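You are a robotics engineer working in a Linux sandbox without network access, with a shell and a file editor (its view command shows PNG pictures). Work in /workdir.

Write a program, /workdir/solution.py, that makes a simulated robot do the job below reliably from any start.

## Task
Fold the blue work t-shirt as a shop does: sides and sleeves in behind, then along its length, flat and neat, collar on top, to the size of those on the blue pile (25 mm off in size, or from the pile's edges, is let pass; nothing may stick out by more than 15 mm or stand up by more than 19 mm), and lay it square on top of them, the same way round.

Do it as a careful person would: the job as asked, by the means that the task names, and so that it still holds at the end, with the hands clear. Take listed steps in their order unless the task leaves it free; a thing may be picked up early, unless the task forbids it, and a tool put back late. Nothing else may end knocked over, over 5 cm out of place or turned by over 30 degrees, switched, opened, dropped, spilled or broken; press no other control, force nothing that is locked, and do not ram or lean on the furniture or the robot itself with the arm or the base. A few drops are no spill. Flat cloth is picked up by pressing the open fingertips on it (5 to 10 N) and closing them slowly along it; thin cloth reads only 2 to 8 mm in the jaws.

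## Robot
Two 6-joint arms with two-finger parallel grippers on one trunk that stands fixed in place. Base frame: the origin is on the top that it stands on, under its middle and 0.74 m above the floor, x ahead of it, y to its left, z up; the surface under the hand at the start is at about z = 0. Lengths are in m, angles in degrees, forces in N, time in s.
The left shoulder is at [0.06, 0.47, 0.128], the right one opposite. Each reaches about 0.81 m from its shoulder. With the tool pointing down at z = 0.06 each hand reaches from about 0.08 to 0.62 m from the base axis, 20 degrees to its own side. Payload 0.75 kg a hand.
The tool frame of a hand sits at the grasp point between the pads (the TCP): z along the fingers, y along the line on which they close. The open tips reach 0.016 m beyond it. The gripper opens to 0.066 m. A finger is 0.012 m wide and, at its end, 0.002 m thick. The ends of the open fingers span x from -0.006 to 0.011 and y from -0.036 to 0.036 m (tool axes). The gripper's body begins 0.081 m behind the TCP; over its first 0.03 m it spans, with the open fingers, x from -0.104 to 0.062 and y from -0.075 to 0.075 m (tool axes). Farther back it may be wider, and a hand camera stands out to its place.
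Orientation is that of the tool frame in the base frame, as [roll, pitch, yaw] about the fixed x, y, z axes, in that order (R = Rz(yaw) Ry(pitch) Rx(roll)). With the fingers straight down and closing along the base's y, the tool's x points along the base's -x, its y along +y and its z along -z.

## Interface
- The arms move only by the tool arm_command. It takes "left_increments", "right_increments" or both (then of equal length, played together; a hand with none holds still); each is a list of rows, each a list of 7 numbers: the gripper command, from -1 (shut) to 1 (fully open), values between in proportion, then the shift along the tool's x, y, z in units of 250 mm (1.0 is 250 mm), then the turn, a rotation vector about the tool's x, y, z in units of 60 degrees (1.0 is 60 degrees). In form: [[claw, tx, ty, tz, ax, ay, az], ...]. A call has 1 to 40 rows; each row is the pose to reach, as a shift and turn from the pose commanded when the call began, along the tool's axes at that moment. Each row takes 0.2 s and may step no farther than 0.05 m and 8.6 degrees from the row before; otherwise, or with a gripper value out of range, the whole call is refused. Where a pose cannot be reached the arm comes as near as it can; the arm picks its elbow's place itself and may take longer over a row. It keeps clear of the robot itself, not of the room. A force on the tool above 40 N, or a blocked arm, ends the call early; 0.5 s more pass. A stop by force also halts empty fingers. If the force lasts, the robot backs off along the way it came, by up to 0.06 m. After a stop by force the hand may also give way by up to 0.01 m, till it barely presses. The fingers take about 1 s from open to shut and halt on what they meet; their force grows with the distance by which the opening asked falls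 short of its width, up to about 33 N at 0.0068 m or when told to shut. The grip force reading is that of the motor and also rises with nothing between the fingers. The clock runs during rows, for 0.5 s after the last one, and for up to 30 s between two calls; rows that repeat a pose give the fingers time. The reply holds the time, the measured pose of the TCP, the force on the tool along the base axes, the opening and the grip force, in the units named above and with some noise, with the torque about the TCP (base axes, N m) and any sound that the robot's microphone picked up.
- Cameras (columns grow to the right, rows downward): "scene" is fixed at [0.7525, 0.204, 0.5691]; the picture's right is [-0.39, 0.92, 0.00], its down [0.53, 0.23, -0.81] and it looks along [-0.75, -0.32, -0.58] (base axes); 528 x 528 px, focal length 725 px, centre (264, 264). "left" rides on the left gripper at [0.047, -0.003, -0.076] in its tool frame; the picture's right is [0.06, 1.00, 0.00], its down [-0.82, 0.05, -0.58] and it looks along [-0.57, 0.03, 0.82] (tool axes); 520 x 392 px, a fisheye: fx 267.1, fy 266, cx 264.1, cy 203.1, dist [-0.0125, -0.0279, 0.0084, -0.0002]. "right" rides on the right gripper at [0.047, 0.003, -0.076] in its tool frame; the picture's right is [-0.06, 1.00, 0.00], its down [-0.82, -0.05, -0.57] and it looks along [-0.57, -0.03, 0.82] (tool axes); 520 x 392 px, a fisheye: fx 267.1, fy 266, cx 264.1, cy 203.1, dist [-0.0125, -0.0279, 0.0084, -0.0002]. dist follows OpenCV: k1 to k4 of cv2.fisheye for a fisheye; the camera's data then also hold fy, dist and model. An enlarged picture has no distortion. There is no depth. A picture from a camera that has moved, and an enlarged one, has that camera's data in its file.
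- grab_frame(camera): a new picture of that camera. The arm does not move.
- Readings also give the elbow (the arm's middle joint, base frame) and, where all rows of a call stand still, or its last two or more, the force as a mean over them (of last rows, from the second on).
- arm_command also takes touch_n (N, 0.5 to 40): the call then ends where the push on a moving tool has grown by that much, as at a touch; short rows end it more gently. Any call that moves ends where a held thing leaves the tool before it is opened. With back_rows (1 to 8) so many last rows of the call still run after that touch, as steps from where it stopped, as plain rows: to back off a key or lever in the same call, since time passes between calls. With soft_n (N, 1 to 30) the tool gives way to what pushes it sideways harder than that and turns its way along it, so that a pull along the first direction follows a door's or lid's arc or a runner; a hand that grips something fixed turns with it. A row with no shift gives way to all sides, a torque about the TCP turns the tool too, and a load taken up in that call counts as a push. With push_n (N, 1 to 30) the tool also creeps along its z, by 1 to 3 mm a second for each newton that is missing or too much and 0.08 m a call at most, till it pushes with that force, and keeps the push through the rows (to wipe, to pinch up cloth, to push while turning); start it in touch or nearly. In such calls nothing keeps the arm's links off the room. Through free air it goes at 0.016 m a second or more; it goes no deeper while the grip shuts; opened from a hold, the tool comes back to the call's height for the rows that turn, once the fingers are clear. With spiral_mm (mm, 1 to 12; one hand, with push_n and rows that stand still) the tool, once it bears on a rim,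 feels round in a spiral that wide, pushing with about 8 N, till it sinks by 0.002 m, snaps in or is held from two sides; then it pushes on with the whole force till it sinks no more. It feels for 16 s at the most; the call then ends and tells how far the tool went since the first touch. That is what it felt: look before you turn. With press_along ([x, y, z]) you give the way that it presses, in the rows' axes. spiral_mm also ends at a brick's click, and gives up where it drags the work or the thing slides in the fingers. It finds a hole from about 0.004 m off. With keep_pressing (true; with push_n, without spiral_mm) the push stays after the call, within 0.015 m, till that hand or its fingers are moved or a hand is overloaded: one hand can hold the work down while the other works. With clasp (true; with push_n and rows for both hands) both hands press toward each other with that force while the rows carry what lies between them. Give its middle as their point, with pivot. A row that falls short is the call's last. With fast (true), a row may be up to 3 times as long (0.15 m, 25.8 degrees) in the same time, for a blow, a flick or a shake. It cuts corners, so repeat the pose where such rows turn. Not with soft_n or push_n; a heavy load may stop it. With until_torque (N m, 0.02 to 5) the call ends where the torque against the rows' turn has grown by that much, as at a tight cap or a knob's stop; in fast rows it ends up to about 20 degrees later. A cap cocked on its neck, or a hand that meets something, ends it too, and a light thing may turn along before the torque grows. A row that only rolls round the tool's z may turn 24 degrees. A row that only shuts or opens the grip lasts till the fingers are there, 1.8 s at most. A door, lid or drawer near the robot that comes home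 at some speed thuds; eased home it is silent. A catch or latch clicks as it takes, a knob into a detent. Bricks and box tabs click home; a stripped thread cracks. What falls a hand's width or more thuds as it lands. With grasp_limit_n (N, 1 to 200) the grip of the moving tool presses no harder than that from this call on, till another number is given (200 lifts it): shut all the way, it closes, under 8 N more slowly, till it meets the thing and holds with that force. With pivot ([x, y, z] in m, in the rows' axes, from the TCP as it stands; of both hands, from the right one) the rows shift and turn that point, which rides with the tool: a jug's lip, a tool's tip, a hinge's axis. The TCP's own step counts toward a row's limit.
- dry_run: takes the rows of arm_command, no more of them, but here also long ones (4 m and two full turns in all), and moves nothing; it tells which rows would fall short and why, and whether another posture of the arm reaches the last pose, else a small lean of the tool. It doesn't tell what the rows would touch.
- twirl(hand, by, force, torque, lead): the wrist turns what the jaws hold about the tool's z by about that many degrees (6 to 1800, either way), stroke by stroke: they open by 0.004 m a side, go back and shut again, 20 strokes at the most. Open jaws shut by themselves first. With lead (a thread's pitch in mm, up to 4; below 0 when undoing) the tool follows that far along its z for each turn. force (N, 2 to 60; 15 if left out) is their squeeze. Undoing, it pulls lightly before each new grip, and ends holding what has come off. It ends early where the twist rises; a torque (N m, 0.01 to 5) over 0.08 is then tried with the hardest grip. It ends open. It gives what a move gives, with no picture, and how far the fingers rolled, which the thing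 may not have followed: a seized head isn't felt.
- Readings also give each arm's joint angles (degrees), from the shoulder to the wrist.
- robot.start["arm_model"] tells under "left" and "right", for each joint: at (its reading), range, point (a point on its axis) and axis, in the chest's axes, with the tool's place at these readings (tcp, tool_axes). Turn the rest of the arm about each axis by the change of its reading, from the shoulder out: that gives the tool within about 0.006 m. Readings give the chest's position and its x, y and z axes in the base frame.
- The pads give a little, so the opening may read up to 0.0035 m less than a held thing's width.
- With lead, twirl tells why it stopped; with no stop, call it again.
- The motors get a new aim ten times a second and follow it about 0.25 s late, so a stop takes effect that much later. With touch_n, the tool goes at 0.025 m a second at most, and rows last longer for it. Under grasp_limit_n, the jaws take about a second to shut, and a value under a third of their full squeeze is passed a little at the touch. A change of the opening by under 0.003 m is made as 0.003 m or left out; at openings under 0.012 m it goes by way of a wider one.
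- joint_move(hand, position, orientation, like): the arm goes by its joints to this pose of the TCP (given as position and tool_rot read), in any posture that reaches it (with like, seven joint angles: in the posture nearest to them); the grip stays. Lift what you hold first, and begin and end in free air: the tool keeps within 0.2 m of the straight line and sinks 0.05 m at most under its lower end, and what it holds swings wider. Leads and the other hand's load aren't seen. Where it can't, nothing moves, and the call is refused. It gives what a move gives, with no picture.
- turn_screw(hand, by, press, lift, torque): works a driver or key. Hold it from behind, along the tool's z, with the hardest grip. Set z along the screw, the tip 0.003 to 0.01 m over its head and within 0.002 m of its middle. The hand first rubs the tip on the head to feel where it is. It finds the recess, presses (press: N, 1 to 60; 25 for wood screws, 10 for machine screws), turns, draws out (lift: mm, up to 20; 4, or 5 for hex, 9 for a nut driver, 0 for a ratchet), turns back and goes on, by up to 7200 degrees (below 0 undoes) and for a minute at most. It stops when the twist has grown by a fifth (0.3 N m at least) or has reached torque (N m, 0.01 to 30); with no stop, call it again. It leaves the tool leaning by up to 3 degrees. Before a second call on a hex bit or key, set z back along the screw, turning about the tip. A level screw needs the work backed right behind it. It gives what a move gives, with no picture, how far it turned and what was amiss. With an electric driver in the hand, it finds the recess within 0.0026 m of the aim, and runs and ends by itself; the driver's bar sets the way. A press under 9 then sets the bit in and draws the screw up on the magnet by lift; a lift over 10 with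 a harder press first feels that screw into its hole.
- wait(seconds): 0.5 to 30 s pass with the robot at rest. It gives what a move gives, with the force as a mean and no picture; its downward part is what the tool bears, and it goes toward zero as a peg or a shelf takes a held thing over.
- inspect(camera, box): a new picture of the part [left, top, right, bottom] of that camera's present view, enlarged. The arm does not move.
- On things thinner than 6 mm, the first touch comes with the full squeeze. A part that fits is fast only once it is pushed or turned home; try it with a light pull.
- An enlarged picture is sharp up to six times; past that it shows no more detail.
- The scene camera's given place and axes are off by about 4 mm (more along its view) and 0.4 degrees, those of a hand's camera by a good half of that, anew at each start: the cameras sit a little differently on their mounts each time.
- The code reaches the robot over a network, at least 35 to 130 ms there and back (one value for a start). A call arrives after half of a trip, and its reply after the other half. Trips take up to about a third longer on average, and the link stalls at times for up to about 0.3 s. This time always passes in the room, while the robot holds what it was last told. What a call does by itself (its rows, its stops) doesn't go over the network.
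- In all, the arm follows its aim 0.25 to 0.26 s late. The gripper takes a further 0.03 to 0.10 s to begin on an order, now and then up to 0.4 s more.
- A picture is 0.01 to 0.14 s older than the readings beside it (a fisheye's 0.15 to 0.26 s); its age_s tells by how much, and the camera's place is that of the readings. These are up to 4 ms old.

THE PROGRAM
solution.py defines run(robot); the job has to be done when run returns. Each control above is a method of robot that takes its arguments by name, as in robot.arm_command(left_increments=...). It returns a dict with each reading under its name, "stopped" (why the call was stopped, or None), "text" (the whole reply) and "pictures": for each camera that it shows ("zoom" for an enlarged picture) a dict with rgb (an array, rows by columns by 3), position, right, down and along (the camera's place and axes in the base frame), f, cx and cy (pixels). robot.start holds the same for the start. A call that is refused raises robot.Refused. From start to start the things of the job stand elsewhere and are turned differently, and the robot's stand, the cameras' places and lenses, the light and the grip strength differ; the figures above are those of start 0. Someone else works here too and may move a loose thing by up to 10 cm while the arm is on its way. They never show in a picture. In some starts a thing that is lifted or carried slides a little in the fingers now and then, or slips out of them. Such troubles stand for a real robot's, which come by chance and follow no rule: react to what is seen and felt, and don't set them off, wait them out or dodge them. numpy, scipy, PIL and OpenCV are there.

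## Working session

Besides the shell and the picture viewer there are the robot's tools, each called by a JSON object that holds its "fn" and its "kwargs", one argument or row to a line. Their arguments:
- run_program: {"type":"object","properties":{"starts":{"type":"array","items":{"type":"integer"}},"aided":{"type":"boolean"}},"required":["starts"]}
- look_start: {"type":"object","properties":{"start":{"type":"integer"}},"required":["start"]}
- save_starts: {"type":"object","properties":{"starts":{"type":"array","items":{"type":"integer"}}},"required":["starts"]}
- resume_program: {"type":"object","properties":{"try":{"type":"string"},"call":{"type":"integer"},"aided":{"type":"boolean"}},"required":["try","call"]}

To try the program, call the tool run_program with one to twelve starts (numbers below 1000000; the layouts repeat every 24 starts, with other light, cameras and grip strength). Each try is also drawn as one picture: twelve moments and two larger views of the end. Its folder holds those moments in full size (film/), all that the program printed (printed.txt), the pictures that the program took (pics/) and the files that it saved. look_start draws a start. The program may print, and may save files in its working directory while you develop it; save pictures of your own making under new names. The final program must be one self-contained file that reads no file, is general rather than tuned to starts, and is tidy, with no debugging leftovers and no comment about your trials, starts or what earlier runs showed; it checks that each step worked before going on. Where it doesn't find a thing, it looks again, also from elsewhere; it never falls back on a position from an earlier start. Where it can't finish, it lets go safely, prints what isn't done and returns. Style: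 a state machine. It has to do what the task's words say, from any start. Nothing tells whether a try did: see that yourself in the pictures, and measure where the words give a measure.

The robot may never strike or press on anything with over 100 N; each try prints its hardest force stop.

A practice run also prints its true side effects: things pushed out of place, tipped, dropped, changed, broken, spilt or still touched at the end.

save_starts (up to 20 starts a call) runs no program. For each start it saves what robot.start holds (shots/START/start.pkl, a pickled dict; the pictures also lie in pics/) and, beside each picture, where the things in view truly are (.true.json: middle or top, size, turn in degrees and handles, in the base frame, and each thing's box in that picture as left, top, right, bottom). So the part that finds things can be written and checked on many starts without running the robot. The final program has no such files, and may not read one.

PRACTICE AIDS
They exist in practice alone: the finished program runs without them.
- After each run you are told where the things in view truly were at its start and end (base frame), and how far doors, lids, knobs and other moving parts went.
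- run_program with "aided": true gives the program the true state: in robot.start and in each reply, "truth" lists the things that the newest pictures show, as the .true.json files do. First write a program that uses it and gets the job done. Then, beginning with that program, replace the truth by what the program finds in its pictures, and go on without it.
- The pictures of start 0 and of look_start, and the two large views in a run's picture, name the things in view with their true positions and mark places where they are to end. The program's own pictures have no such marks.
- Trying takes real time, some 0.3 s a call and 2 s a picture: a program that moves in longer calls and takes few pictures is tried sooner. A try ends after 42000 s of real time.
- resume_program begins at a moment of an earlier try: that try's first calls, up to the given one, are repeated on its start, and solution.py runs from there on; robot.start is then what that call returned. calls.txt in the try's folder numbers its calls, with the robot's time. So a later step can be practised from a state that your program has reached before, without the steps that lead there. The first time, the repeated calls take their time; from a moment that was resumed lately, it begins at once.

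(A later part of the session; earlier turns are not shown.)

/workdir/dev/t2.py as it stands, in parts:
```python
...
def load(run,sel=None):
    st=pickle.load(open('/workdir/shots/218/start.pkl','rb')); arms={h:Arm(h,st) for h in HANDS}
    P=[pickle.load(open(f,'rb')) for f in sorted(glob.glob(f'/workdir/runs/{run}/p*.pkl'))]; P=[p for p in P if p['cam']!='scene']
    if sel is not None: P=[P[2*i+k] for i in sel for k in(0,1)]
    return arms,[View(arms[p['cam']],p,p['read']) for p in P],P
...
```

```bash
cd /workdir && ls runs | tr '\n' ' ' && ls runs/015_start218 | tr '\n' ' ' && cat dev/sheet.py dev/msheet.py dev/mo.py dev/cam.py dev/t2.py dev/t3.py dev/lay.py dev/fake.py && python3 dev/lay.py
```

```text
002_start1 004_start0 005_start11 006_start11 007_start11 008_start11 009_start11 009_start35 009_start59 012_start11 012_start146 012_start147 012_start155 012_start171 012_start179 012_start218 012_start219 012_start227 012_start299 012_start50 012_start74 015_start112 015_start136 015_start171 015_start179 015_start218 015_start43 015_start58 015_start64 016_start171 016_start179 016_start218 016_start74 calls.txt film film.png hist.pkl log.txt p01_H1_right.pkl p02_put_scene.pkl p03_near_scene.pkl p04_near_left.pkl p05_near_right.pkl p06_SH_left.pkl p07_SH_right.pkl p08_up_scene.pkl p09_laid_scene.pkl p10_laid_left.pkl p11_laid_right.pkl p12_side_left.pkl p13_side_right.pkl p14_hang2_scene.pkl p15_flap1_scene.pkl p16_down_scene.pkl p17_strip_scene.pkl p18_strip_left.pkl p19_strip_right.pkl p20_fold_left.pkl p21_fold_right.pkl p22_hang3_scene.pkl p23_down3_scene.pkl p24_end_scene.pkl p25_end_left.pkl p26_end_right.pkl pics printed.txt solution.py import sys,glob,pickle,cv2,numpy as np,os
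def sheet(ims,out,cols=4,w=480,labels=None):
    cells=[]
    for i,im in enumerate(ims):
        s=w/im.shape[1]; c=cv2.resize(im,None,fx=s,fy=s,interpolation=cv2.INTER_AREA if s<1 else cv2.INTER_CUBIC)
        c=cv2.resize(c,(w,c.shape[0])).copy()
        if labels: cv2.putText(c,labels[i],(4,16),0,.5,(255,255,0),1,cv2.LINE_AA)
        cells.append(c)
    rows=[]
    for i in range(0,len(cells),cols):
        r=cells[i:i+cols]; h=max(c.shape[0] for c in r)
        row=np.zeros((h,w*min(cols,len(cells)),3),np.uint8)
        for j,c in enumerate(r): row[:c.shape[0],j*w:(j+1)*w]=c
        rows.append(row)
    cv2.imwrite(out,np.vstack(rows)[...,::-1])
def lastrun(): return sorted(glob.glob('/workdir/runs/*'),key=os.path.getmtime)[-1]
if __name__=='__main__':
    a=sys.argv[1:]
    run=lastrun() if not a or a[0]=='-' else glob.glob(f'/workdir/runs/{a[0]}*')[0]
    cols=int(a[1]) if len(a)>1 else 4; w=int(a[2]) if len(a)>2 else 400
    fs=sorted(glob.glob(run+'/p*.pkl'))
    if len(a)>3: fs=[f for f in fs if any(k in os.path.basename(f) for k in a[3].split(','))]
    sheet([pickle.load(open(f,'rb'))['rgb'] for f in fs],'/workdir/viz/s.png',cols,w,[os.path.basename(f)[:-4] for f in fs]); print(run,len(fs))
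import sys,glob,pickle,os; sys.path.insert(0,'/workdir/dev')
from sheet import *
a=sys.argv[1:]; runs=sorted(glob.glob('/workdir/runs/*'))[-int(a[0]):] if len(a[0])<3 else [glob.glob(f'/workdir/runs/{k}*')[0] for k in a[0].split(',')]
fs=[f for r in runs for f in sorted(glob.glob(r+'/p*.pkl')) if len(a)<4 or any(k in os.path.basename(f) for k in a[3].split(','))]
sheet([pickle.load(open(f,'rb'))['rgb'] for f in fs],'/workdir/viz/s.png',int(a[1]),int(a[2]),[f.split('/')[-2].split('start')[1]+' '+os.path.basename(f)[:-4] for f in fs])
import sys,glob,pickle,os; sys.path.insert(0,'/workdir/dev')
from cam import *; from sheet import *
a=sys.argv[1:]
runs=[r for k in a[0].split(',') for r in sorted(glob.glob(f'/workdir/runs/{k}'+('*' if '_' not in k else '')))]
fs=[f for run in runs for f in sorted(glob.glob(run+'/p*.pkl')) if any(k in os.path.basename(f) for k in a[1].split(','))]
cols=int(a[2]); w=int(a[3]); r=[float(x) for x in a[4:]]; r=r or [-.15,.75,-.8,.8]; z=r[4] if len(r)>4 else 0
res=(r[3]-r[2])/w
ims=[]
for f in fs:
    p=pickle.load(open(f,'rb')); ims.append(grid(ortho(p,r[:2],r[2:4],res,z),r[:2],r[2:4],res,p.get('truth')))
sheet(ims,'/workdir/viz/s.png',cols,w,[f.split('/')[-2].split('start')[1]+' '+os.path.basename(f)[:-4] for f in fs])
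import numpy as np, cv2
def axes(p): return np.array([p['right'],p['down'],p['along']],float)
def project(p,X):
    c=(np.asarray(X,float)-p['position'])@axes(p).T
    x,y,z=c[...,0],c[...,1],c[...,2]
    if p.get('model')=='fisheye':
        r=np.hypot(x,y)+1e-12; t=np.arctan2(r,z); k=p['dist']; t2=t*t
        d=t*(1+t2*(k[0]+t2*(k[1]+t2*(k[2]+t2*k[3]))))
        d=np.where(t<1.25,d,9)
        return np.stack([p['cx']+p['f']*d*x/r,p['cy']+p['fy']*d*y/r],-1)
    z=np.where(z>1e-3,z,1e-9)
    return np.stack([p['cx']+p['f']*x/z,p['cy']+p.get('fy',p['f'])*y/z],-1)
def rays(p,uv):
    uv=np.asarray(uv,float); a=(uv[...,0]-p['cx'])/p['f']; b=(uv[...,1]-p['cy'])/p.get('fy',p['f'])
    if p.get('model')=='fisheye':
        d=np.hypot(a,b)+1e-12; t=d.copy(); k=p['dist']
        for _ in range(12):
            t2=t*t; t=d/(1+t2*(k[0]+t2*(k[1]+t2*(k[2]+t2*k[3]))))
        v=np.stack([np.sin(t)*a/d,np.sin(t)*b/d,np.cos(t)],-1)
    else: v=np.stack([a,b,np.ones_like(a)],-1)
    return v@axes(p)
def hit(p,uv,z=0):
    v=rays(p,uv); return p['position']+v*((z-p['position'][2])/v[...,2])[...,None]
def ortho(p,xr=(-.15,.75),yr=(-.8,.8),res=.002,z=0):
    X,Y=np.meshgrid(np.arange(xr[0],xr[1],res),np.arange(yr[0],yr[1],res),indexing='ij')
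    uv=np.clip(project(p,np.stack([X,Y,np.full_like(X,z)],-1)),-1e4,1e4).astype(np.float32)
    return cv2.remap(p['rgb'],uv[...,0]-.5,uv[...,1]-.5,cv2.INTER_LINEAR)
def grid(im,xr,yr,res,truth=None,step=.1):
    im=im.copy(); o=im.copy()
    P=lambda q:(int(round((q[1]-yr[0])/res)),int(round((q[0]-xr[0])/res)))
    for x in np.arange(np.ceil(xr[0]/step)*step,xr[1],step):
        cv2.line(o,P((x,yr[0])),P((x,yr[1])),(255,60,60),1)
    for y in np.arange(np.ceil(yr[0]/step)*step,yr[1],step):
        cv2.line(o,P((xr[0],y)),P((xr[1],y)),(255,60,60),1)
    im=cv2.addWeighted(im,.7,o,.3,0)
    for x in np.arange(np.ceil(xr[0]/step)*step,xr[1],step): cv2.putText(im,f'{x:.2f}',(2,P((x,0))[1]-2),0,.35,(255,0,0),1,cv2.LINE_AA)
    for y in np.arange(np.ceil(yr[0]/step)*step,yr[1],step): cv2.putText(im,f'{y:.2f}',(P((0,y))[0]+2,im.shape[0]-4),0,.35,(255,0,0),1,cv2.LINE_AA)
    for t in truth or []:
        if 'neck' in t:
            for i,q in enumerate(t['own_corners']+[t['neck']]):
                cv2.circle(im,P(q),3,(0,255,0),1); cv2.putText(im,'0123N'[i],(P(q)[0]+3,P(q)[1]-3),0,.4,(0,255,0),1)
        elif 'folded' in t['name']:
            a=np.radians(t['yaw']); u=np.array([np.cos(a),np.sin(a)]); v=np.array([-u[1],u[0]])
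            c=[np.array(t['centre'][:2])+u*i*t['size'][0]/2+v*j*t['size'][1]/2 for i,j in((1,1),(1,-1),(-1,-1),(-1,1))]
            cv2.polylines(im,[np.array([P(q) for q in c])],True,(255,255,0),1)
    return im
import sys,glob,pickle,time; sys.path.insert(0,'/workdir/dev')
from core import *
np.set_printoptions(precision=2,suppress=True,linewidth=200)
def load(run,sel=None):
    st=pickle.load(open('/workdir/shots/218/start.pkl','rb')); arms={h:Arm(h,st) for h in HANDS}
    P=[pickle.load(open(f,'rb')) for f in sorted(glob.glob(f'/workdir/runs/{run}/p*.pkl'))]; P=[p for p in P if p['cam']!='scene']
    if sel is not None: P=[P[2*i+k] for i in sel for k in(0,1)]
    return arms,[View(arms[p['cam']],p,p['read']) for p in P],P
if __name__=='__main__':
  for run in ('016_start218','016_start171','016_start179','016_start74'):
    ref=None
    for sel in ([0,1,3,4,5,6,7,8,9,10,11,19,20,21,23,24,25,27,28,29],[0,5,6,9,11],[0,3,6,10,29],[0,7,11]):
        arms,V,P=load(run,sel); t=time.time(); c=Calibration(list(arms.values()),V); n=c.solve()
        pts=[(h,np.array([x,y*-arms[h].sign,.02])) for h in HANDS for x,y in((.2,-.1),(.45,.05),(.5,.3),(.3,.5))]
        pos=np.array([arms[h].motor_pose(p,arms[h].leaning(p))[0]-p for h,p in pts])*1000
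        if ref is None: ref=pos
        print(run[-3:],len(sel),n,c.bare.sum(),'%.1fs'%(time.time()-t),arms[LEFT].offsets,arms[RIGHT].offsets,'dev mm',abs(pos-ref).max(0),flush=True)
        if len(sel)>10: pickle.dump({h:(a.offsets,a.mount) for h,a in arms.items()},open(f'/workdir/runs/{run}/cal.pk','wb')); print('    mount',*[np.r_[np.degrees(a.mount[:3]),a.mount[3:]*1000] for a in arms.values()])
from t2 import *
from sheet import sheet; import cam
ims=[]
for run in ('016_start218','016_start179'):
    arms,V,P=load(run)
    for h,(o,m) in pickle.load(open(f'/workdir/runs/{run}/cal.pk','rb')).items(): arms[h].offsets,arms[h].mount=o,m
    tr=[t for p in P for t in p['truth'] if 'folded' in t['name']]; tr=list({tuple(t['centre']):t for t in tr}.values())
    c=max(tr,key=lambda t:t['centre'][2])['centre']; xr,yr=(c[0]-.25,c[0]+.25),(c[1]-.22,c[1]+.22); G=Grid(xr,yr,.0008)
    for z in(.039,):
        A=[v.from_above(G,z) for v in V if v.arm.name==LEFT and np.hypot(*(v.pose()[0][:2]-c[:2]))<.3]
        S=np.array([np.where(m[...,None],a,np.nan) for a,m in A],np.float32)
        ims.append(cam.grid(np.nan_to_num(np.nanmedian(S,0)).astype(np.uint8),xr,yr,.0008,tr))
        ims.append(cam.grid(np.nan_to_num(np.nanmax(S,0)).astype(np.uint8),xr,yr,.0008,tr))
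    xr,yr=(.13,.63),(-.47,.1); G=Grid(xr,yr,.001)
    A=[v.from_above(G,.003) for v in V if np.hypot(*(v.pose()[0][:2]-[.35,-.2]))<.3]
    S=np.array([np.where(m[...,None],a,np.nan) for a,m in A],np.float32)
    ims.append(cam.grid(np.nan_to_num(np.nanpercentile(S[:,::2,::2],80,0)).astype(np.uint8),xr,yr,.002,[t for t in P[1]['truth'] if 'neck' in t]))
sheet(ims,'/workdir/viz/s.png',3,560)
import sys,pickle,json,glob; sys.path.insert(0,'/workdir/dev')
from lib import *
for s in range(24):
    f=glob.glob(f'shots/{s}/pics/*.true.json'); T={}
    for g in f:
        for t in json.load(open(g))['things']: T[(t['name'],tuple(t['centre']))]=t
    sh=[t for t in T.values() if 'neck' in t]; pl=sorted([t for t in T.values() if 'folded' in t['name']],key=lambda t:-t['centre'][2])
    o=[t['name'] for t in T.values() if 'neck' not in t and 'folded' not in t['name']]
    if not sh: print(s,'no shirt'); continue
    t=sh[0]['own_corners']; a0,a2=complex(*REF11[0]),complex(*REF11[1]); b0,b2=complex(*t[0][:2]),complex(*t[2][:2])
    m=lambda pt:(lambda z:np.array([z.real,z.imag]))(b0+(complex(*pt)-a0)*(b2-b0)/(a2-a0))
    S,H=m((.445,-.407)),m((.447,-.105))
    print(s,'S',S,'H',H,'rL(H) %.2f rR(H) %.2f rL(S) %.2f'%(np.linalg.norm(H-[.06,.47]),np.linalg.norm(H-[.06,-.47]),np.linalg.norm(S-[.06,.47])),'sc %.3f'%abs((b2-b0)/(a2-a0)),'pile',[(p['centre'][:2],p['yaw'],p['size'][:2]) for p in pl][:1],o)
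"""kinematic stand-in for the robot: checks rows and reach of a script without the simulator"""
import sys,os,pickle,json,glob,copy,importlib.util; sys.path.insert(0,'/workdir/dev')
import numpy as np
from scipy.spatial.transform import Rotation as Rot
from kin import *
class Fake:
    class Refused(Exception): pass
    def __init__(s,n):
        s.start=pickle.load(open(f'/workdir/shots/{n}/start.pkl','rb')); T={}
        for g in sorted(glob.glob(f'/workdir/shots/{n}/pics/*.true.json'),reverse=True):
            for t in json.load(open(g))['things']: T[(t['name'],tuple(t['centre']))]=t
        s.start['truth']=sorted(T.values(),key=lambda t:'neck' not in t); s.r=copy.deepcopy(s.start); s.hook=None
    def arm_command(s,**k):
        for h in('left','right'):
            rows=k.get(h+'_increments')
            if not rows: continue
            p=np.array(s.r[h+'_position']); R=Rot.from_euler('xyz',s.r[h+'_tool_rot'],degrees=True).as_matrix(); a=np.array(rows)
            P=p+a[:,1:4]*.25@R.T; Q=R@Rot.from_rotvec(a[:,4:]*60,degrees=True).as_matrix()
            q=[ik(h,x,y) for x,y in zip([p,*P],[R,*Q])]
            for i in range(1,len(q)):
                if q[i] is not None and q[i-1] is not None and abs(q[i]-q[i-1]).max()>25: print('  jump',h,q[i-1].round(),q[i].round(),P[i-1].round(2))
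            s.r[h+'_position']=P[-1].tolist(); s.r[h+'_tool_rot']=Rot.from_matrix(Q[-1]).as_euler('xyz',degrees=True).tolist(); s.r[h+'_gripper_width']=max(.003,(a[-1,0]+1)*.033); n=len(rows)
        s.r['time_s']=round(s.r['time_s']+n*.2+.6,1); s.r['stopped']=None
        if s.hook: s.hook(s)
        return dict(s.r)
    def grab_frame(s,camera): return dict(s.r,pictures={camera:s.start['pictures'][camera]})
    def inspect(s,camera,box): return s.grab_frame(camera)
def hook(s):
    l,r=np.array(s.r['left_position']),np.array(s.r['right_position']); t=s.r['truth'][0]
    if s.r['right_gripper_width']>.03 and r[2]<.04 and r[1]>-.1: t['own_corners'][1]=r.tolist()
    if l[2]>.5: t['own_corners'][0]=[.53,.05,0]; t['neck']=[.28,-.6,0]
if __name__=='__main__':
    for n in sys.argv[1:]:
        d=f'/tmp/fake_start{n}'; os.system(f'rm -rf {d}; mkdir {d}'); os.chdir(d)
        sp=importlib.util.spec_from_file_location('sol','/workdir/solution.py'); m=importlib.util.module_from_spec(sp); sp.loader.exec_module(m)
        f=Fake(int(n)); f.hook=hook; print('==',n); m.run(f); os.system("grep -A1 '!!' log.txt | cut -c1-130")
0 S [ 0.45  -0.289] H [0.5   0.008] rL(H) 0.64 rR(H) 0.65 rL(S) 0.85 sc 0.999 pile [([0.388, 0.42], 89.0, [0.286, 0.372])] []
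1 S [ 0.511 -0.395] H [ 0.528 -0.094] rL(H) 0.73 rR(H) 0.60 rL(S) 0.98 sc 1.000 pile [] []
2 S [ 0.508 -0.417] H [ 0.47  -0.118] rL(H) 0.72 rR(H) 0.54 rL(S) 0.99 sc 1.000 pile [([0.347, 0.246], 102.0, [0.286, 0.372])] []
3 S [ 0.413 -0.515] H [ 0.475 -0.22 ] rL(H) 0.81 rR(H) 0.48 rL(S) 1.05 sc 0.998 pile [([0.358, 0.295], 103.0, [0.286, 0.372])] []
4 S [ 0.533 -0.206] H [0.497 0.094] rL(H) 0.58 rR(H) 0.71 rL(S) 0.82 sc 0.998 pile [([0.386, 0.565], 96.0, [0.286, 0.372])] []
5 S [ 0.526 -0.184] H [0.421 0.099] rL(H) 0.52 rR(H) 0.67 rL(S) 0.80 sc 0.999 pile [] []
6 S [ 0.371 -0.267] H [0.452 0.023] rL(H) 0.59 rR(H) 0.63 rL(S) 0.80 sc 0.998 pile [([0.371, 0.451], 98.0, [0.286, 0.372])] []
7 S [ 0.471 -0.421] H [ 0.448 -0.12 ] rL(H) 0.71 rR(H) 0.52 rL(S) 0.98 sc 1.000 pile [([0.292, 0.234], 81.0, [0.286, 0.372])] []
8 S [ 0.449 -0.312] H [ 0.496 -0.013] rL(H) 0.65 rR(H) 0.63 rL(S) 0.87 sc 1.000 pile [] []
9 S [ 0.498 -0.15 ] H [0.47  0.151] rL(H) 0.52 rR(H) 0.74 rL(S) 0.76 sc 1.000 pile [([0.375, 0.541], 92.0, [0.286, 0.372])] []
10 S [ 0.435 -0.209] H [0.411 0.091] rL(H) 0.52 rR(H) 0.66 rL(S) 0.78 sc 1.000 pile [([0.379, 0.45], 91.0, [0.286, 0.372])] []
11 S [ 0.445 -0.407] H [ 0.447 -0.105] rL(H) 0.69 rR(H) 0.53 rL(S) 0.96 sc 1.000 pile [([0.368, 0.313], 71.0, [0.286, 0.372])] []
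12 S [ 0.481 -0.182] H [0.447 0.118] rL(H) 0.52 rR(H) 0.70 rL(S) 0.78 sc 1.000 pile [] []
13 S [ 0.483 -0.469] H [ 0.427 -0.173] rL(H) 0.74 rR(H) 0.47 rL(S) 1.03 sc 0.999 pile [([0.363, 0.326], 80.0, [0.286, 0.372])] []
14 S [ 0.4   -0.494] H [ 0.493 -0.207] rL(H) 0.80 rR(H) 0.51 rL(S) 1.02 sc 0.999 pile [([0.319, 0.23], 85.0, [0.286, 0.372])] []
15 S [ 0.429 -0.252] H [0.448 0.049] rL(H) 0.57 rR(H) 0.65 rL(S) 0.81 sc 0.999 pile [([0.364, 0.386], 90.0, [0.286, 0.372])] []
16 S [ 0.422 -0.274] H [0.493 0.019] rL(H) 0.62 rR(H) 0.65 rL(S) 0.83 sc 1.000 pile [([0.363, 0.501], 100.0, [0.286, 0.372])] []
17 S [ 0.378 -0.514] H [ 0.496 -0.236] rL(H) 0.83 rR(H) 0.49 rL(S) 1.03 sc 0.999 pile [([0.363, 0.292], 85.0, [0.286, 0.372])] []
18 S [ 0.504 -0.27 ] H [0.39 0.01] rL(H) 0.57 rR(H) 0.58 rL(S) 0.86 sc 1.001 pile [([0.386, 0.4], 87.0, [0.286, 0.372])] []
19 S [ 0.448 -0.26 ] H [0.516 0.035] rL(H) 0.63 rR(H) 0.68 rL(S) 0.83 sc 1.000 pile [([0.362, 0.41], 79.0, [0.286, 0.372])] []
20 S [ 0.384 -0.257] H [0.379 0.045] rL(H) 0.53 rR(H) 0.61 rL(S) 0.80 sc 0.999 pile [([0.36, 0.464], 89.0, [0.286, 0.372])] []
21 S [ 0.488 -0.221] H [0.509 0.081] rL(H) 0.59 rR(H) 0.71 rL(S) 0.81 sc 1.001 pile [] []
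22 S [ 0.541 -0.23 ] H [0.538 0.072] rL(H) 0.62 rR(H) 0.72 rL(S) 0.85 sc 0.999 pile [] ['worktop oil bottle']
23 S [ 0.418 -0.402] H [ 0.506 -0.114] rL(H) 0.73 rR(H) 0.57 rL(S) 0.94 sc 1.000 pile [([0.329, 0.21], 81.0, [0.286, 0.372])] []
```

View /workdir/start0/pics/000_scene.png

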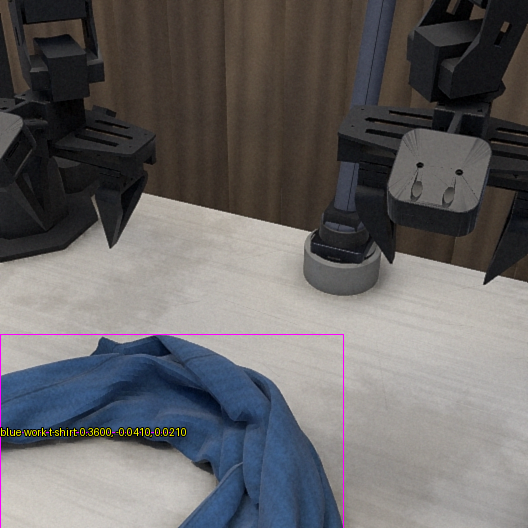

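```bash
cd /workdir && python3 dev/sheet.py 015_start171 4 380 scene && cat runs/015_start171/log.txt | cut -c1-220
```

```text
/workdir/runs/015_start171 11
[2 t=3.7 real=5] above L [0.199 0.252 0.248] d[-1  2 -2] F[-2  3 -2] w0.066 R [ 0.478 -0.219  0.049] d[2 0 3] F[0 0 3] w0.055
[4 t=4.7 real=23] pressed L [0.199 0.252 0.248] d[-1  2 -2] F[-1  2  0] w0.066 R [ 0.478 -0.219  0.017] d[3 0 6] F[ 2  1 10] w0.055
[5 t=7.1 real=75] shut L [0.199 0.252 0.248] d[-1  2 -2] F[-1  2 -1] w0.066 R [ 0.475 -0.21   0.018] d[0 9 7] F[ 5  7 12] w0.004
[9 t=14.0 real=202] put L [0.199 0.252 0.248] d[-1  2 -2] F[-1  2  0] w0.066 R [ 0.412 -0.515  0.149] d[-1  0 -1] F[-7  1 -2] w0.043
   truth [[0.478, 0.03, 0.025], [0.321, 0.02, 0.016], [0.253, -0.428, 0.008], [0.316, -0.123, 0.045]] N [0.28, -0.454, 0.002] open 0.22 top 0.069
[13 t=16.1 real=205] near L [0.332 0.008 0.145] d[ 2  3 -5] F[-8 12 -5] w0.066 R [ 0.412 -0.515  0.149] d[-1  0 -1] F[-6  1 -2] w0.043
   truth [[0.478, 0.03, 0.025], [0.321, 0.02, 0.016], [0.253, -0.428, 0.008], [0.316, -0.123, 0.045]] N [0.28, -0.454, 0.002] open 0.22 top 0.069
[14 t=17.7 real=206] above L [0.334 0.004 0.047] d[3 1 1] F[ 0 -2  4] w0.055 R [ 0.418 -0.516  0.05 ] d[3 0 4] F[1 0 3] w0.055
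[17 t=19.0 real=227] pressed L [0.335 0.002 0.019] d[6 0 8] F[ 3 -4 15] w0.055 R [ 0.416 -0.516  0.018] d[4 0 6] F[ 2  1 12] w0.0548
[18 t=24.6 real=355] shut L [0.34  0.004 0.019] d[11  2  8] F[ 0  2 12] w0.0055 R [ 0.417 -0.52   0.017] d[ 5 -5  6] F[ 3 -3 10] w0.003
[20 t=27.9 real=427] up L [0.418 0.021 0.526] d[ -2  -9 -14] F[ 0  0 -2] w0.0032 R [ 0.451 -0.573  0.539] d[ 1  2 -1] F[ -6   3 -13] w0.0027
   truth [[0.45, 0.033, 0.107], [0.406, 0.02, 0.502], [0.427, -0.506, 0.356], [0.448, -0.505, 0.008]] N [0.487, -0.602, 0.375] open 0.13 top 0.542
[26 t=36.7 real=568] laid L [ 0.249 -0.001  0.296] d[-1 -1 -4] F[-6 14 -9] w0.0457 R [ 0.279 -0.499  0.299] d[-1  1 -1] F[-4  0 -6] w0.0457
   truth [[0.56, 0.034, 0.015], [0.137, 0.048, 0.01], [0.251, -0.485, 0.001], [0.445, -0.488, 0.001]] N [0.302, -0.616, 0.002] open 0.74 top 0.039
PS [ 0.445 -0.595] PH [0.453 0.021] th 88.85882874418718
[27 t=40.1 real=615] above L [0.455 0.025 0.044] d[ 2  3 -4] F[ 5 -5  3] w0.0398 R [ 0.447 -0.592  0.05 ] d[2 0 4] F[0 1 3] w0.0398
[30 t=41.2 real=631] pressed L [0.456 0.022 0.019] d[5 4 3] F[ 2 -1  5] w0.0398 R [ 0.447 -0.592  0.018] d[3 1 8] F[ 1  0 16] w0.0403
[31 t=46.8 real=750] shut L [0.455 0.019 0.019] d[4 1 3] F[-1  2  7] w0.0043 R [ 0.447 -0.594  0.018] d[4 0 8] F[-2  0 12] w0.004
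[33 t=49.8 real=802] hang2 L [0.369 0.025 0.498] d[ -1  -5 -12] F[-3  4 -7] w0.0035 R [ 0.37  -0.585  0.51 ] d[0 2 0] F[ -5   4 -10] w0.0037
   truth [[0.397, 0.049, 0.419], [0.345, 0.046, 0.146], [0.404, -0.488, 0.013], [0.401, -0.509, 0.288]] N [0.389, -0.615, 0.367] open 0.14 top 0.507
[35 t=52.6 real=842] flap1 L [0.191 0.029 0.288] d[ 1 -1 -2] F[-1  2 -1] w0.0035 R [ 0.192 -0.588  0.29 ] d[ 2 -1  0] F[ 3 -2  4] w0.0037
   truth [[0.203, 0.059, 0.194], [0.254, 0.049, 0.002], [0.383, -0.49, 0.001], [0.213, -0.499, 0.067]] N [0.201, -0.613, 0.142] open 0.32 top 0.286
[37 t=56.2 real=886] down L [0.476 0.03  0.025] d[0 0 0] F[-12  12   1] w0.0035 R [ 0.473 -0.587  0.025] d[-3  0  0] F[-8  2  2] w0.004
   truth [[0.41, 0.06, 0.002], [0.262, 0.046, 0.002], [0.39, -0.49, 0.001], [0.287, -0.496, 0.005]] N [0.346, -0.612, 0.002] open 0.49 top 0.036
[42 t=61.6 real=924] strip L [ 0.249 -0.002  0.293] d[-1 -2 -7] F[-3  8 -6] w0.0325 R [ 0.281 -0.451  0.295] d[ 1 -1 -5] F[ 1 -1 -4] w0.033
   truth [[0.406, 0.058, 0.002], [0.262, 0.046, 0.002], [0.39, -0.49, 0.001], [0.287, -0.496, 0.005]] N [0.346, -0.612, 0.002] open 0.49 top 0.036
[44 t=65.8 real=929] above L [ 0.204 -0.246  0.04 ] d[  4   5 -13] F[-4 15  2] w0.0545 R [ 0.469 -0.263  0.053] d[ 3 -2  3] F[1 0 3] w0.055
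[47 t=66.9 real=939] pressed L [ 0.203 -0.253  0.019] d[ 7  4 -7] F[-4 15  5] w0.0545 R [ 0.468 -0.261  0.02 ] d[ 5 -2  5] F[ 2 -1  7] w0.055
[48 t=68.5 real=960] shut L [ 0.199 -0.254  0.018] d[ 3  3 -9] F[-1  5  3] w0.0 R [ 0.466 -0.259  0.019] d[3 0 4] F[2 0 9] w0.002
[50 t=72.7 real=999] hang3 L [0.178 0.068 0.4  ] d[ -2  -7 -10] F[-1  0 -3] w0.0 R [ 0.183 -0.19   0.405] d[ 3  6 -5] F[3 8 7] w0.002
   truth [[0.215, -0.154, 0.076], [0.318, 0.02, 0.002], [0.272, -0.266, 0.001], [0.18, -0.16, 0.098]] N [0.295, -0.235, 0.019] open 0.18 top 0.398
[52 t=77.1 real=1034] down3 L [0.502 0.078 0.034] d[ 2  3 -1] F[-13  12  -1] w0.0 R [ 0.497 -0.197  0.033] d[-3 -2 -2] F[-9 -5  1] w0.002
   truth [[0.237, -0.168, 0.002], [0.34, 0.018, 0.002], [0.271, -0.267, 0.001], [0.232, -0.148, 0.023]] N [0.314, -0.23, 0.002] open 0.25 top 0.078
[57 t=83.2 real=1058] end L [0.253 0.146 0.293] d[ 3 -4 -7] F[ 5 -9  5] w0.033 R [ 0.253 -0.299  0.298] d[ 3  1 -2] F[4 4 4] w0.033
   truth [[0.236, -0.169, 0.002], [0.34, 0.018, 0.002], [0.271, -0.267, 0.001], [0.23, -0.148, 0.022]] N [0.314, -0.23, 0.002] open 0.25 top 0.077
```

View /workdir/viz/s.png

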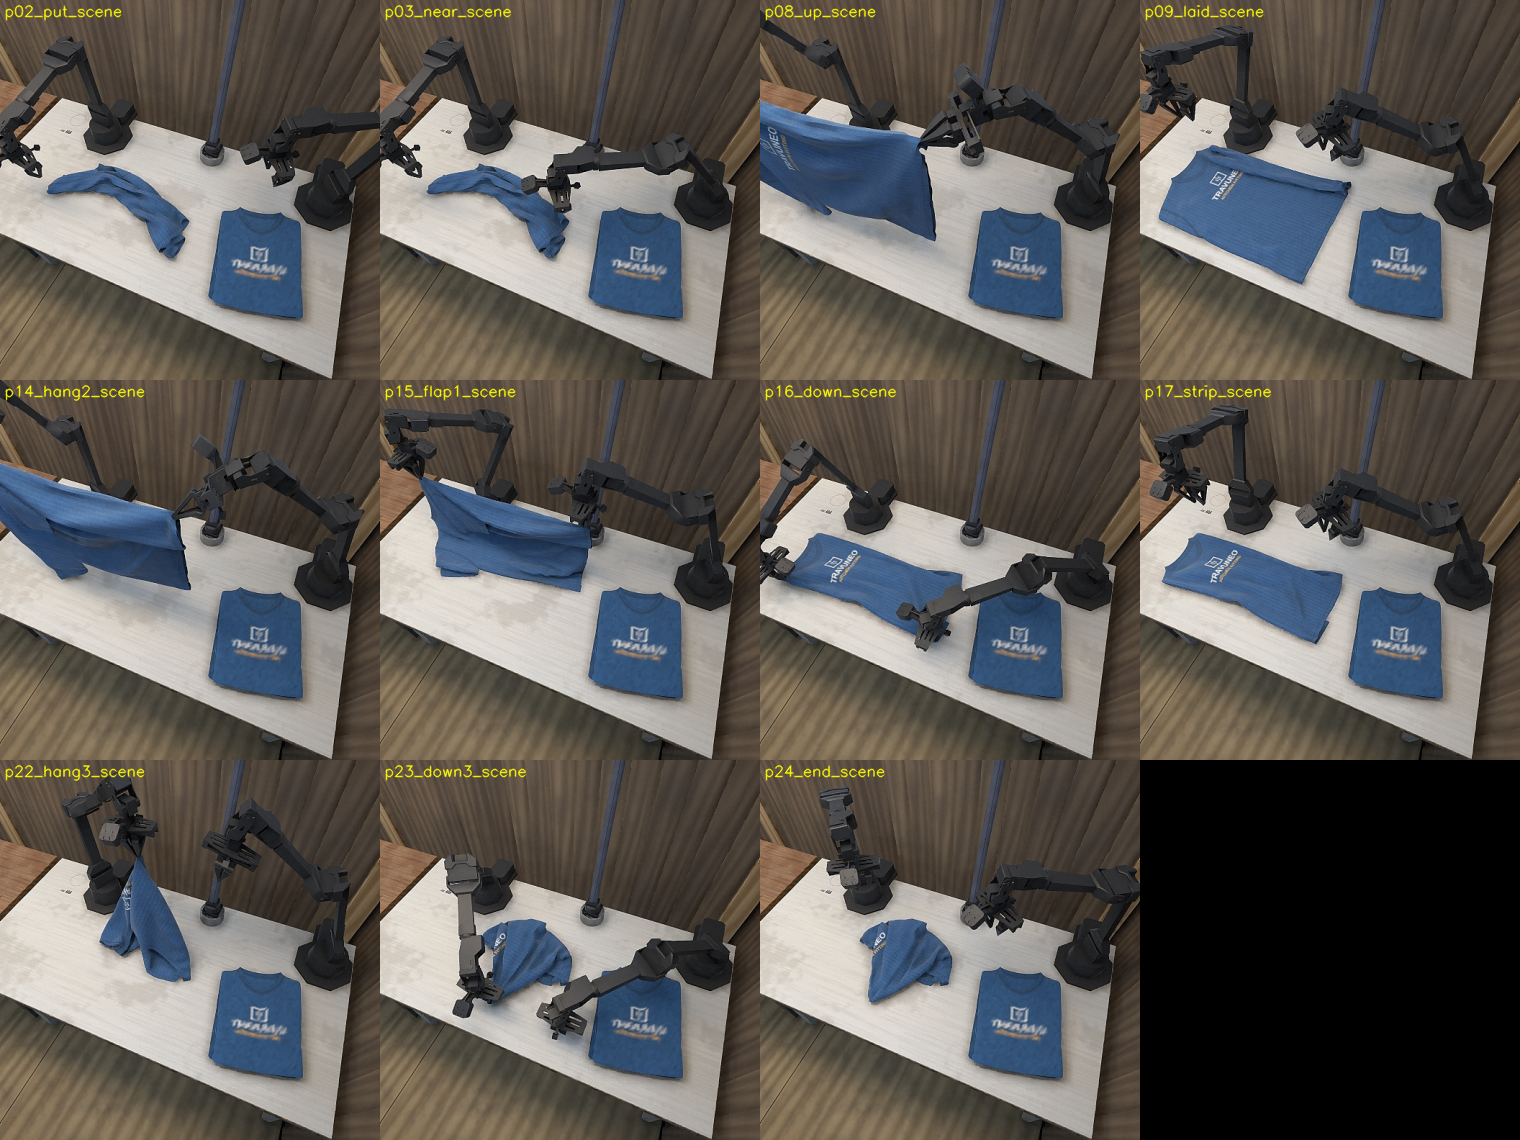

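```bash
cd /workdir && cat solution.py && cat dev/kin.py && python3 - <<'E'
import pickle,glob
st=pickle.load(open('/workdir/shots/218/start.pkl','rb')); print(st.keys()); print(st['text'][:1500])
h=pickle.load(open('/workdir/runs/015_start171/hist.pkl','rb')); print(h[4]['read']['text'][:1200]); 
p=pickle.load(open('/workdir/runs/015_start171/p17_strip_scene.pkl','rb')); print(p['truth'])
E
cat runs/015_start171/printed.txt | tail -5; tail -5 runs/015_start171/calls.txt | cut -c1-200
```

```text
import sys; sys.path.insert(0,'/workdir/dev')
from lib2 import *
def poses(h,rng):
    s=SIDE[h]; out=[]
    for y in (.2,.35,.55,.45,.15):
        for x,z in ((.25,.36),(.38,.26),(.45,.17),(.3,.2),(.33,.45),(.38,.42))[::1 if len(out)%12==0 else -1]:
            p=np.array([x,y*s,z])+rng.uniform(-.02,.02,3)
            yaw=-s*rng.uniform(-40,110) if z<.4 else -s*rng.uniform(70,140)
            R=lean(h,p,yaw,least=int(rng.choice([0,0,0,15,30])),extra=10)
            if z<.3 and rng.random()<.3:
                R2=tool(yaw,20,rng.uniform(0,360))
                if margin(h,p,R2)>10: R=R2
            out.append((p,R))
    return out
def run(robot):
    b=Bot(robot); rng=np.random.default_rng(3)
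    b.shot('scene')
    for l,r in zip(poses('left',rng),poses('right',rng)):
        b.go({'left':l,'right':r},hold=1); b.say()
        for h in HANDS: b.shot(h)
    b.go({'left':([.1,.7,.3],lean('left',[.1,.7,.3])),'right':([.1,-.7,.3],lean('right',[.1,-.7,.3]))})
    b.shot('scene')
    for i in (0,132,264):
        for j in (0,132,264): b.shot('scene',[i,j,i+264,j+264],name='zoom')
    print(b.r['time_s'])
import numpy as np
from scipy.spatial.transform import Rotation as Rot
SIDE={'left':1,'right':-1}
def Rx(a): return Rot.from_euler('x',a,degrees=True).as_matrix()
def Ry(a): return Rot.from_euler('y',a,degrees=True).as_matrix()
def Rz(a): return Rot.from_euler('z',a,degrees=True).as_matrix()
DOWN=np.diag([-1.,1,-1])
L1=np.hypot(.3,.06);L2=.3;L3=.2;OFF=np.degrees(np.arctan2(.06,.3))
LIM=np.array([[-175,175],[-104,70],[2,178],[-175,175],[-105,126],[-175,175.]])
def shoulder(h): return np.array([.06,.47*SIDE[h],.128])
def fk(h,q):
    s=-SIDE[h]
    A=Rz(s*q[0]); e=shoulder(h)+A@Ry(q[1]+OFF)@[0,0,L1]
    B=A@Ry(q[1]+q[2]); w=e+B@[0,0,L2]
    R=B@Rz(s*q[3])@Ry(q[4])@Rz(s*q[5])
    return w+R[:,2]*L3,R
def ik(h,p,R):
    s=-SIDE[h]
    w=np.asarray(p)-R[:,2]*L3-shoulder(h)
    az=np.degrees(np.arctan2(w[1],w[0])); r=np.hypot(w[0],w[1]); d=np.hypot(r,w[2])
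    c=(d*d-L1*L1-L2*L2)/(2*L1*L2)
    if abs(c)>1: return None
    b=np.arccos(c); a=np.degrees(np.arctan2(r,w[2])-np.arctan2(L2*np.sin(b),L1+L2*np.cos(b)))
    q2=a-OFF; q3=np.degrees(b)+OFF
    W=(Rz(az)@Ry(q2+q3)).T@R
    q5=np.degrees(np.arccos(np.clip(W[2,2],-1,1)))
    q4=np.degrees(np.arctan2(W[1,2],W[0,2])); q6=np.degrees(np.arctan2(W[2,1],-W[2,0]))
    return np.array([s*az,q2,q3,s*q4,q5,s*q6])
def margin(h,p,R):
    q=ik(h,p,R)
    if q is None: return -99
    m=np.minimum(q-LIM[:,0],LIM[:,1]-q); m[2]=min(m[2],q[2]-OFF-10)
    return m.min()
def tool(yaw=0,tilt=0,toward=0):
    """fingers down, turned by yaw, then leaned by tilt so that the tips point toward the azimuth"""
    return Rz(toward)@Ry(-tilt)@Rz(yaw-toward)@DOWN
def azim(h,p):
    d=np.asarray(p)[:2]-shoulder(h)[:2]; return np.degrees(np.arctan2(d[1],d[0]))
if __name__=='__main__':
    print(fk('left',[50.8,11.3,66.2,.1,103.4,50.5]), fk('right',[50.7,9.2,78.9,.1,92.7,50.4]))
    print(ik('left',[0.3171, 0.1546, 0.2752],DOWN),ik('right',[0.3154, -0.1575, 0.225],DOWN))
    for tilt in (-20,0,15,30,45,60,90):
        print('tilt',tilt)
        for z in (0.016,.1,.2,.3,.4,.5,.6,.7):
            rs=[r for r in np.arange(.1,.85,.01) if margin('right',[.06+r,-.47,z],tool(0,tilt,0))>2]
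            print('  ',z,(round(min(rs),2),round(max(rs),2)) if rs else None,end='')
        print()
dict_keys(['stopped', 'text', 'time_s', 'left_position', 'left_tool_rot', 'left_wrist_force', 'left_wrist_torque', 'left_gripper_width', 'left_gripper_force', 'left_joint angles', 'left_elbow', 'right_position', 'right_tool_rot', 'right_wrist_force', 'right_wrist_torque', 'right_gripper_width', 'right_gripper_force', 'right_joint angles', 'right_elbow', 'chest position', 'chest axes', 'pictures', 'arm_model'])
time_s: 0.0
left_position: [0.3953, 0.4708, 0.2033]
left_tool_rot: [180.0, -0.8, -180.0]
left_wrist_force: [-0.3, 0.8, 0.3]
left_wrist_torque: [-0.03, -0.08, -0.01]
left_gripper_width: 0.0659
left_gripper_force: 0.0
left_joint angles: [-0.2, -3.8, 0.0, 99.2, 0.0, 85.5, -0.2]
left_elbow: [0.1001, 0.47, 0.4309]
right_position: [0.3366, -0.4854, 0.3364]
right_tool_rot: [179.8, -0.7, -180.0]
right_wrist_force: [0.2, -0.1, 0.2]
right_wrist_torque: [0.0, 0.03, -0.03]
right_gripper_width: 0.0659
right_gripper_force: 0.1
right_joint angles: [-3.2, -11.6, 0.0, 81.7, 0.1, 110.7, -3.3]
right_elbow: [0.0579, -0.4698, 0.4339]
chest position: [0.0, 0.0, 0.1279]
chest axes: [[1.0, -0.0002, 0.0], [0.0002, 1.0, 0.0], [0.0, 0.0, 1.0]]
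time_s: 9.7
left_position: [0.1991, 0.2519, 0.2485]
left_tool_rot: [179.2, -0.3, 122.5]
left_wrist_force: [-1.2, 2.9, -0.3]
left_wrist_torque: [0.15, 0.18, -0.03]
left_gripper_width: 0.066
left_gripper_force: 0.1
left_joint angles: [58.0, -18.7, 0.0, 105.4, -0.8, 93.6, 0.5]
left_elbow: [0.0388, 0.504, 0.4309]
right_position: [0.3373, 0.0049, 0.0315]
right_tool_rot: [-179.4, -1.3, -120.0]
right_wrist_force: [-7.0, -11.3, 0.3]
right_wrist_torque: [-0.19, 0.14, -0.1]
right_gripper_width: 0.004
right_gripper_force: 33.2
right_joint angles: [60.0, 47.1, 0.0, 53.9, -0.6, 80.4, 0.0]
right_elbow: [0.1901, -0.245, 0.289]
right joints allow a turn about the tool's z of: [170.0, -170.0]
chest position: [0.0, -0.0, 0.1279]
chest axes: [[1.0, 0.0, 0.0], [0.0, 1.0, 0.0], [0.0, 0.0, 1.0]]
[{'name': 'blue work t-shirt', 'centre': [0.348, -0.307, 0.009], 'corners': [[0.487, -0.591, 0.014], [0.484, 0.049, 0.005], [0.19, 0.031, 0.002], [0.233, -0.615, 0.009]], 'top_z': 0.036, 'own_corners': [[0.406, 0.058, 0.002], [0.262, 0.046, 0.002], [0.39, -0.49, 0.001], [0.287, -0.496, 0.005]], 'lies_open': 0.49, 'neck': [0.346, -0.612, 0.002]}, {'name': 'folded blue work t-shirt', 'centre': [0.358, 0.295, 0.029], 'size': [0.286, 0.372, 0.02], 'yaw': 103.0, 'tilt': 0, 'foot_top_z': [0.02, 0.039]}, {'name': 'folded blue work t-shirt', 'centre': [0.346, 0.283, 0.009], 'size': [0.286, 0.372, 0.02], 'yaw': 100.0, 'tilt': 0, 'foot_top_z': [-0.004, 0.022]}]
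done 83.2
53 78.4 s arm_command
54 83.2 s arm_command
55 83.2 s grab_frame
56 83.3 s grab_frame
57 83.4 s grab_frame
```

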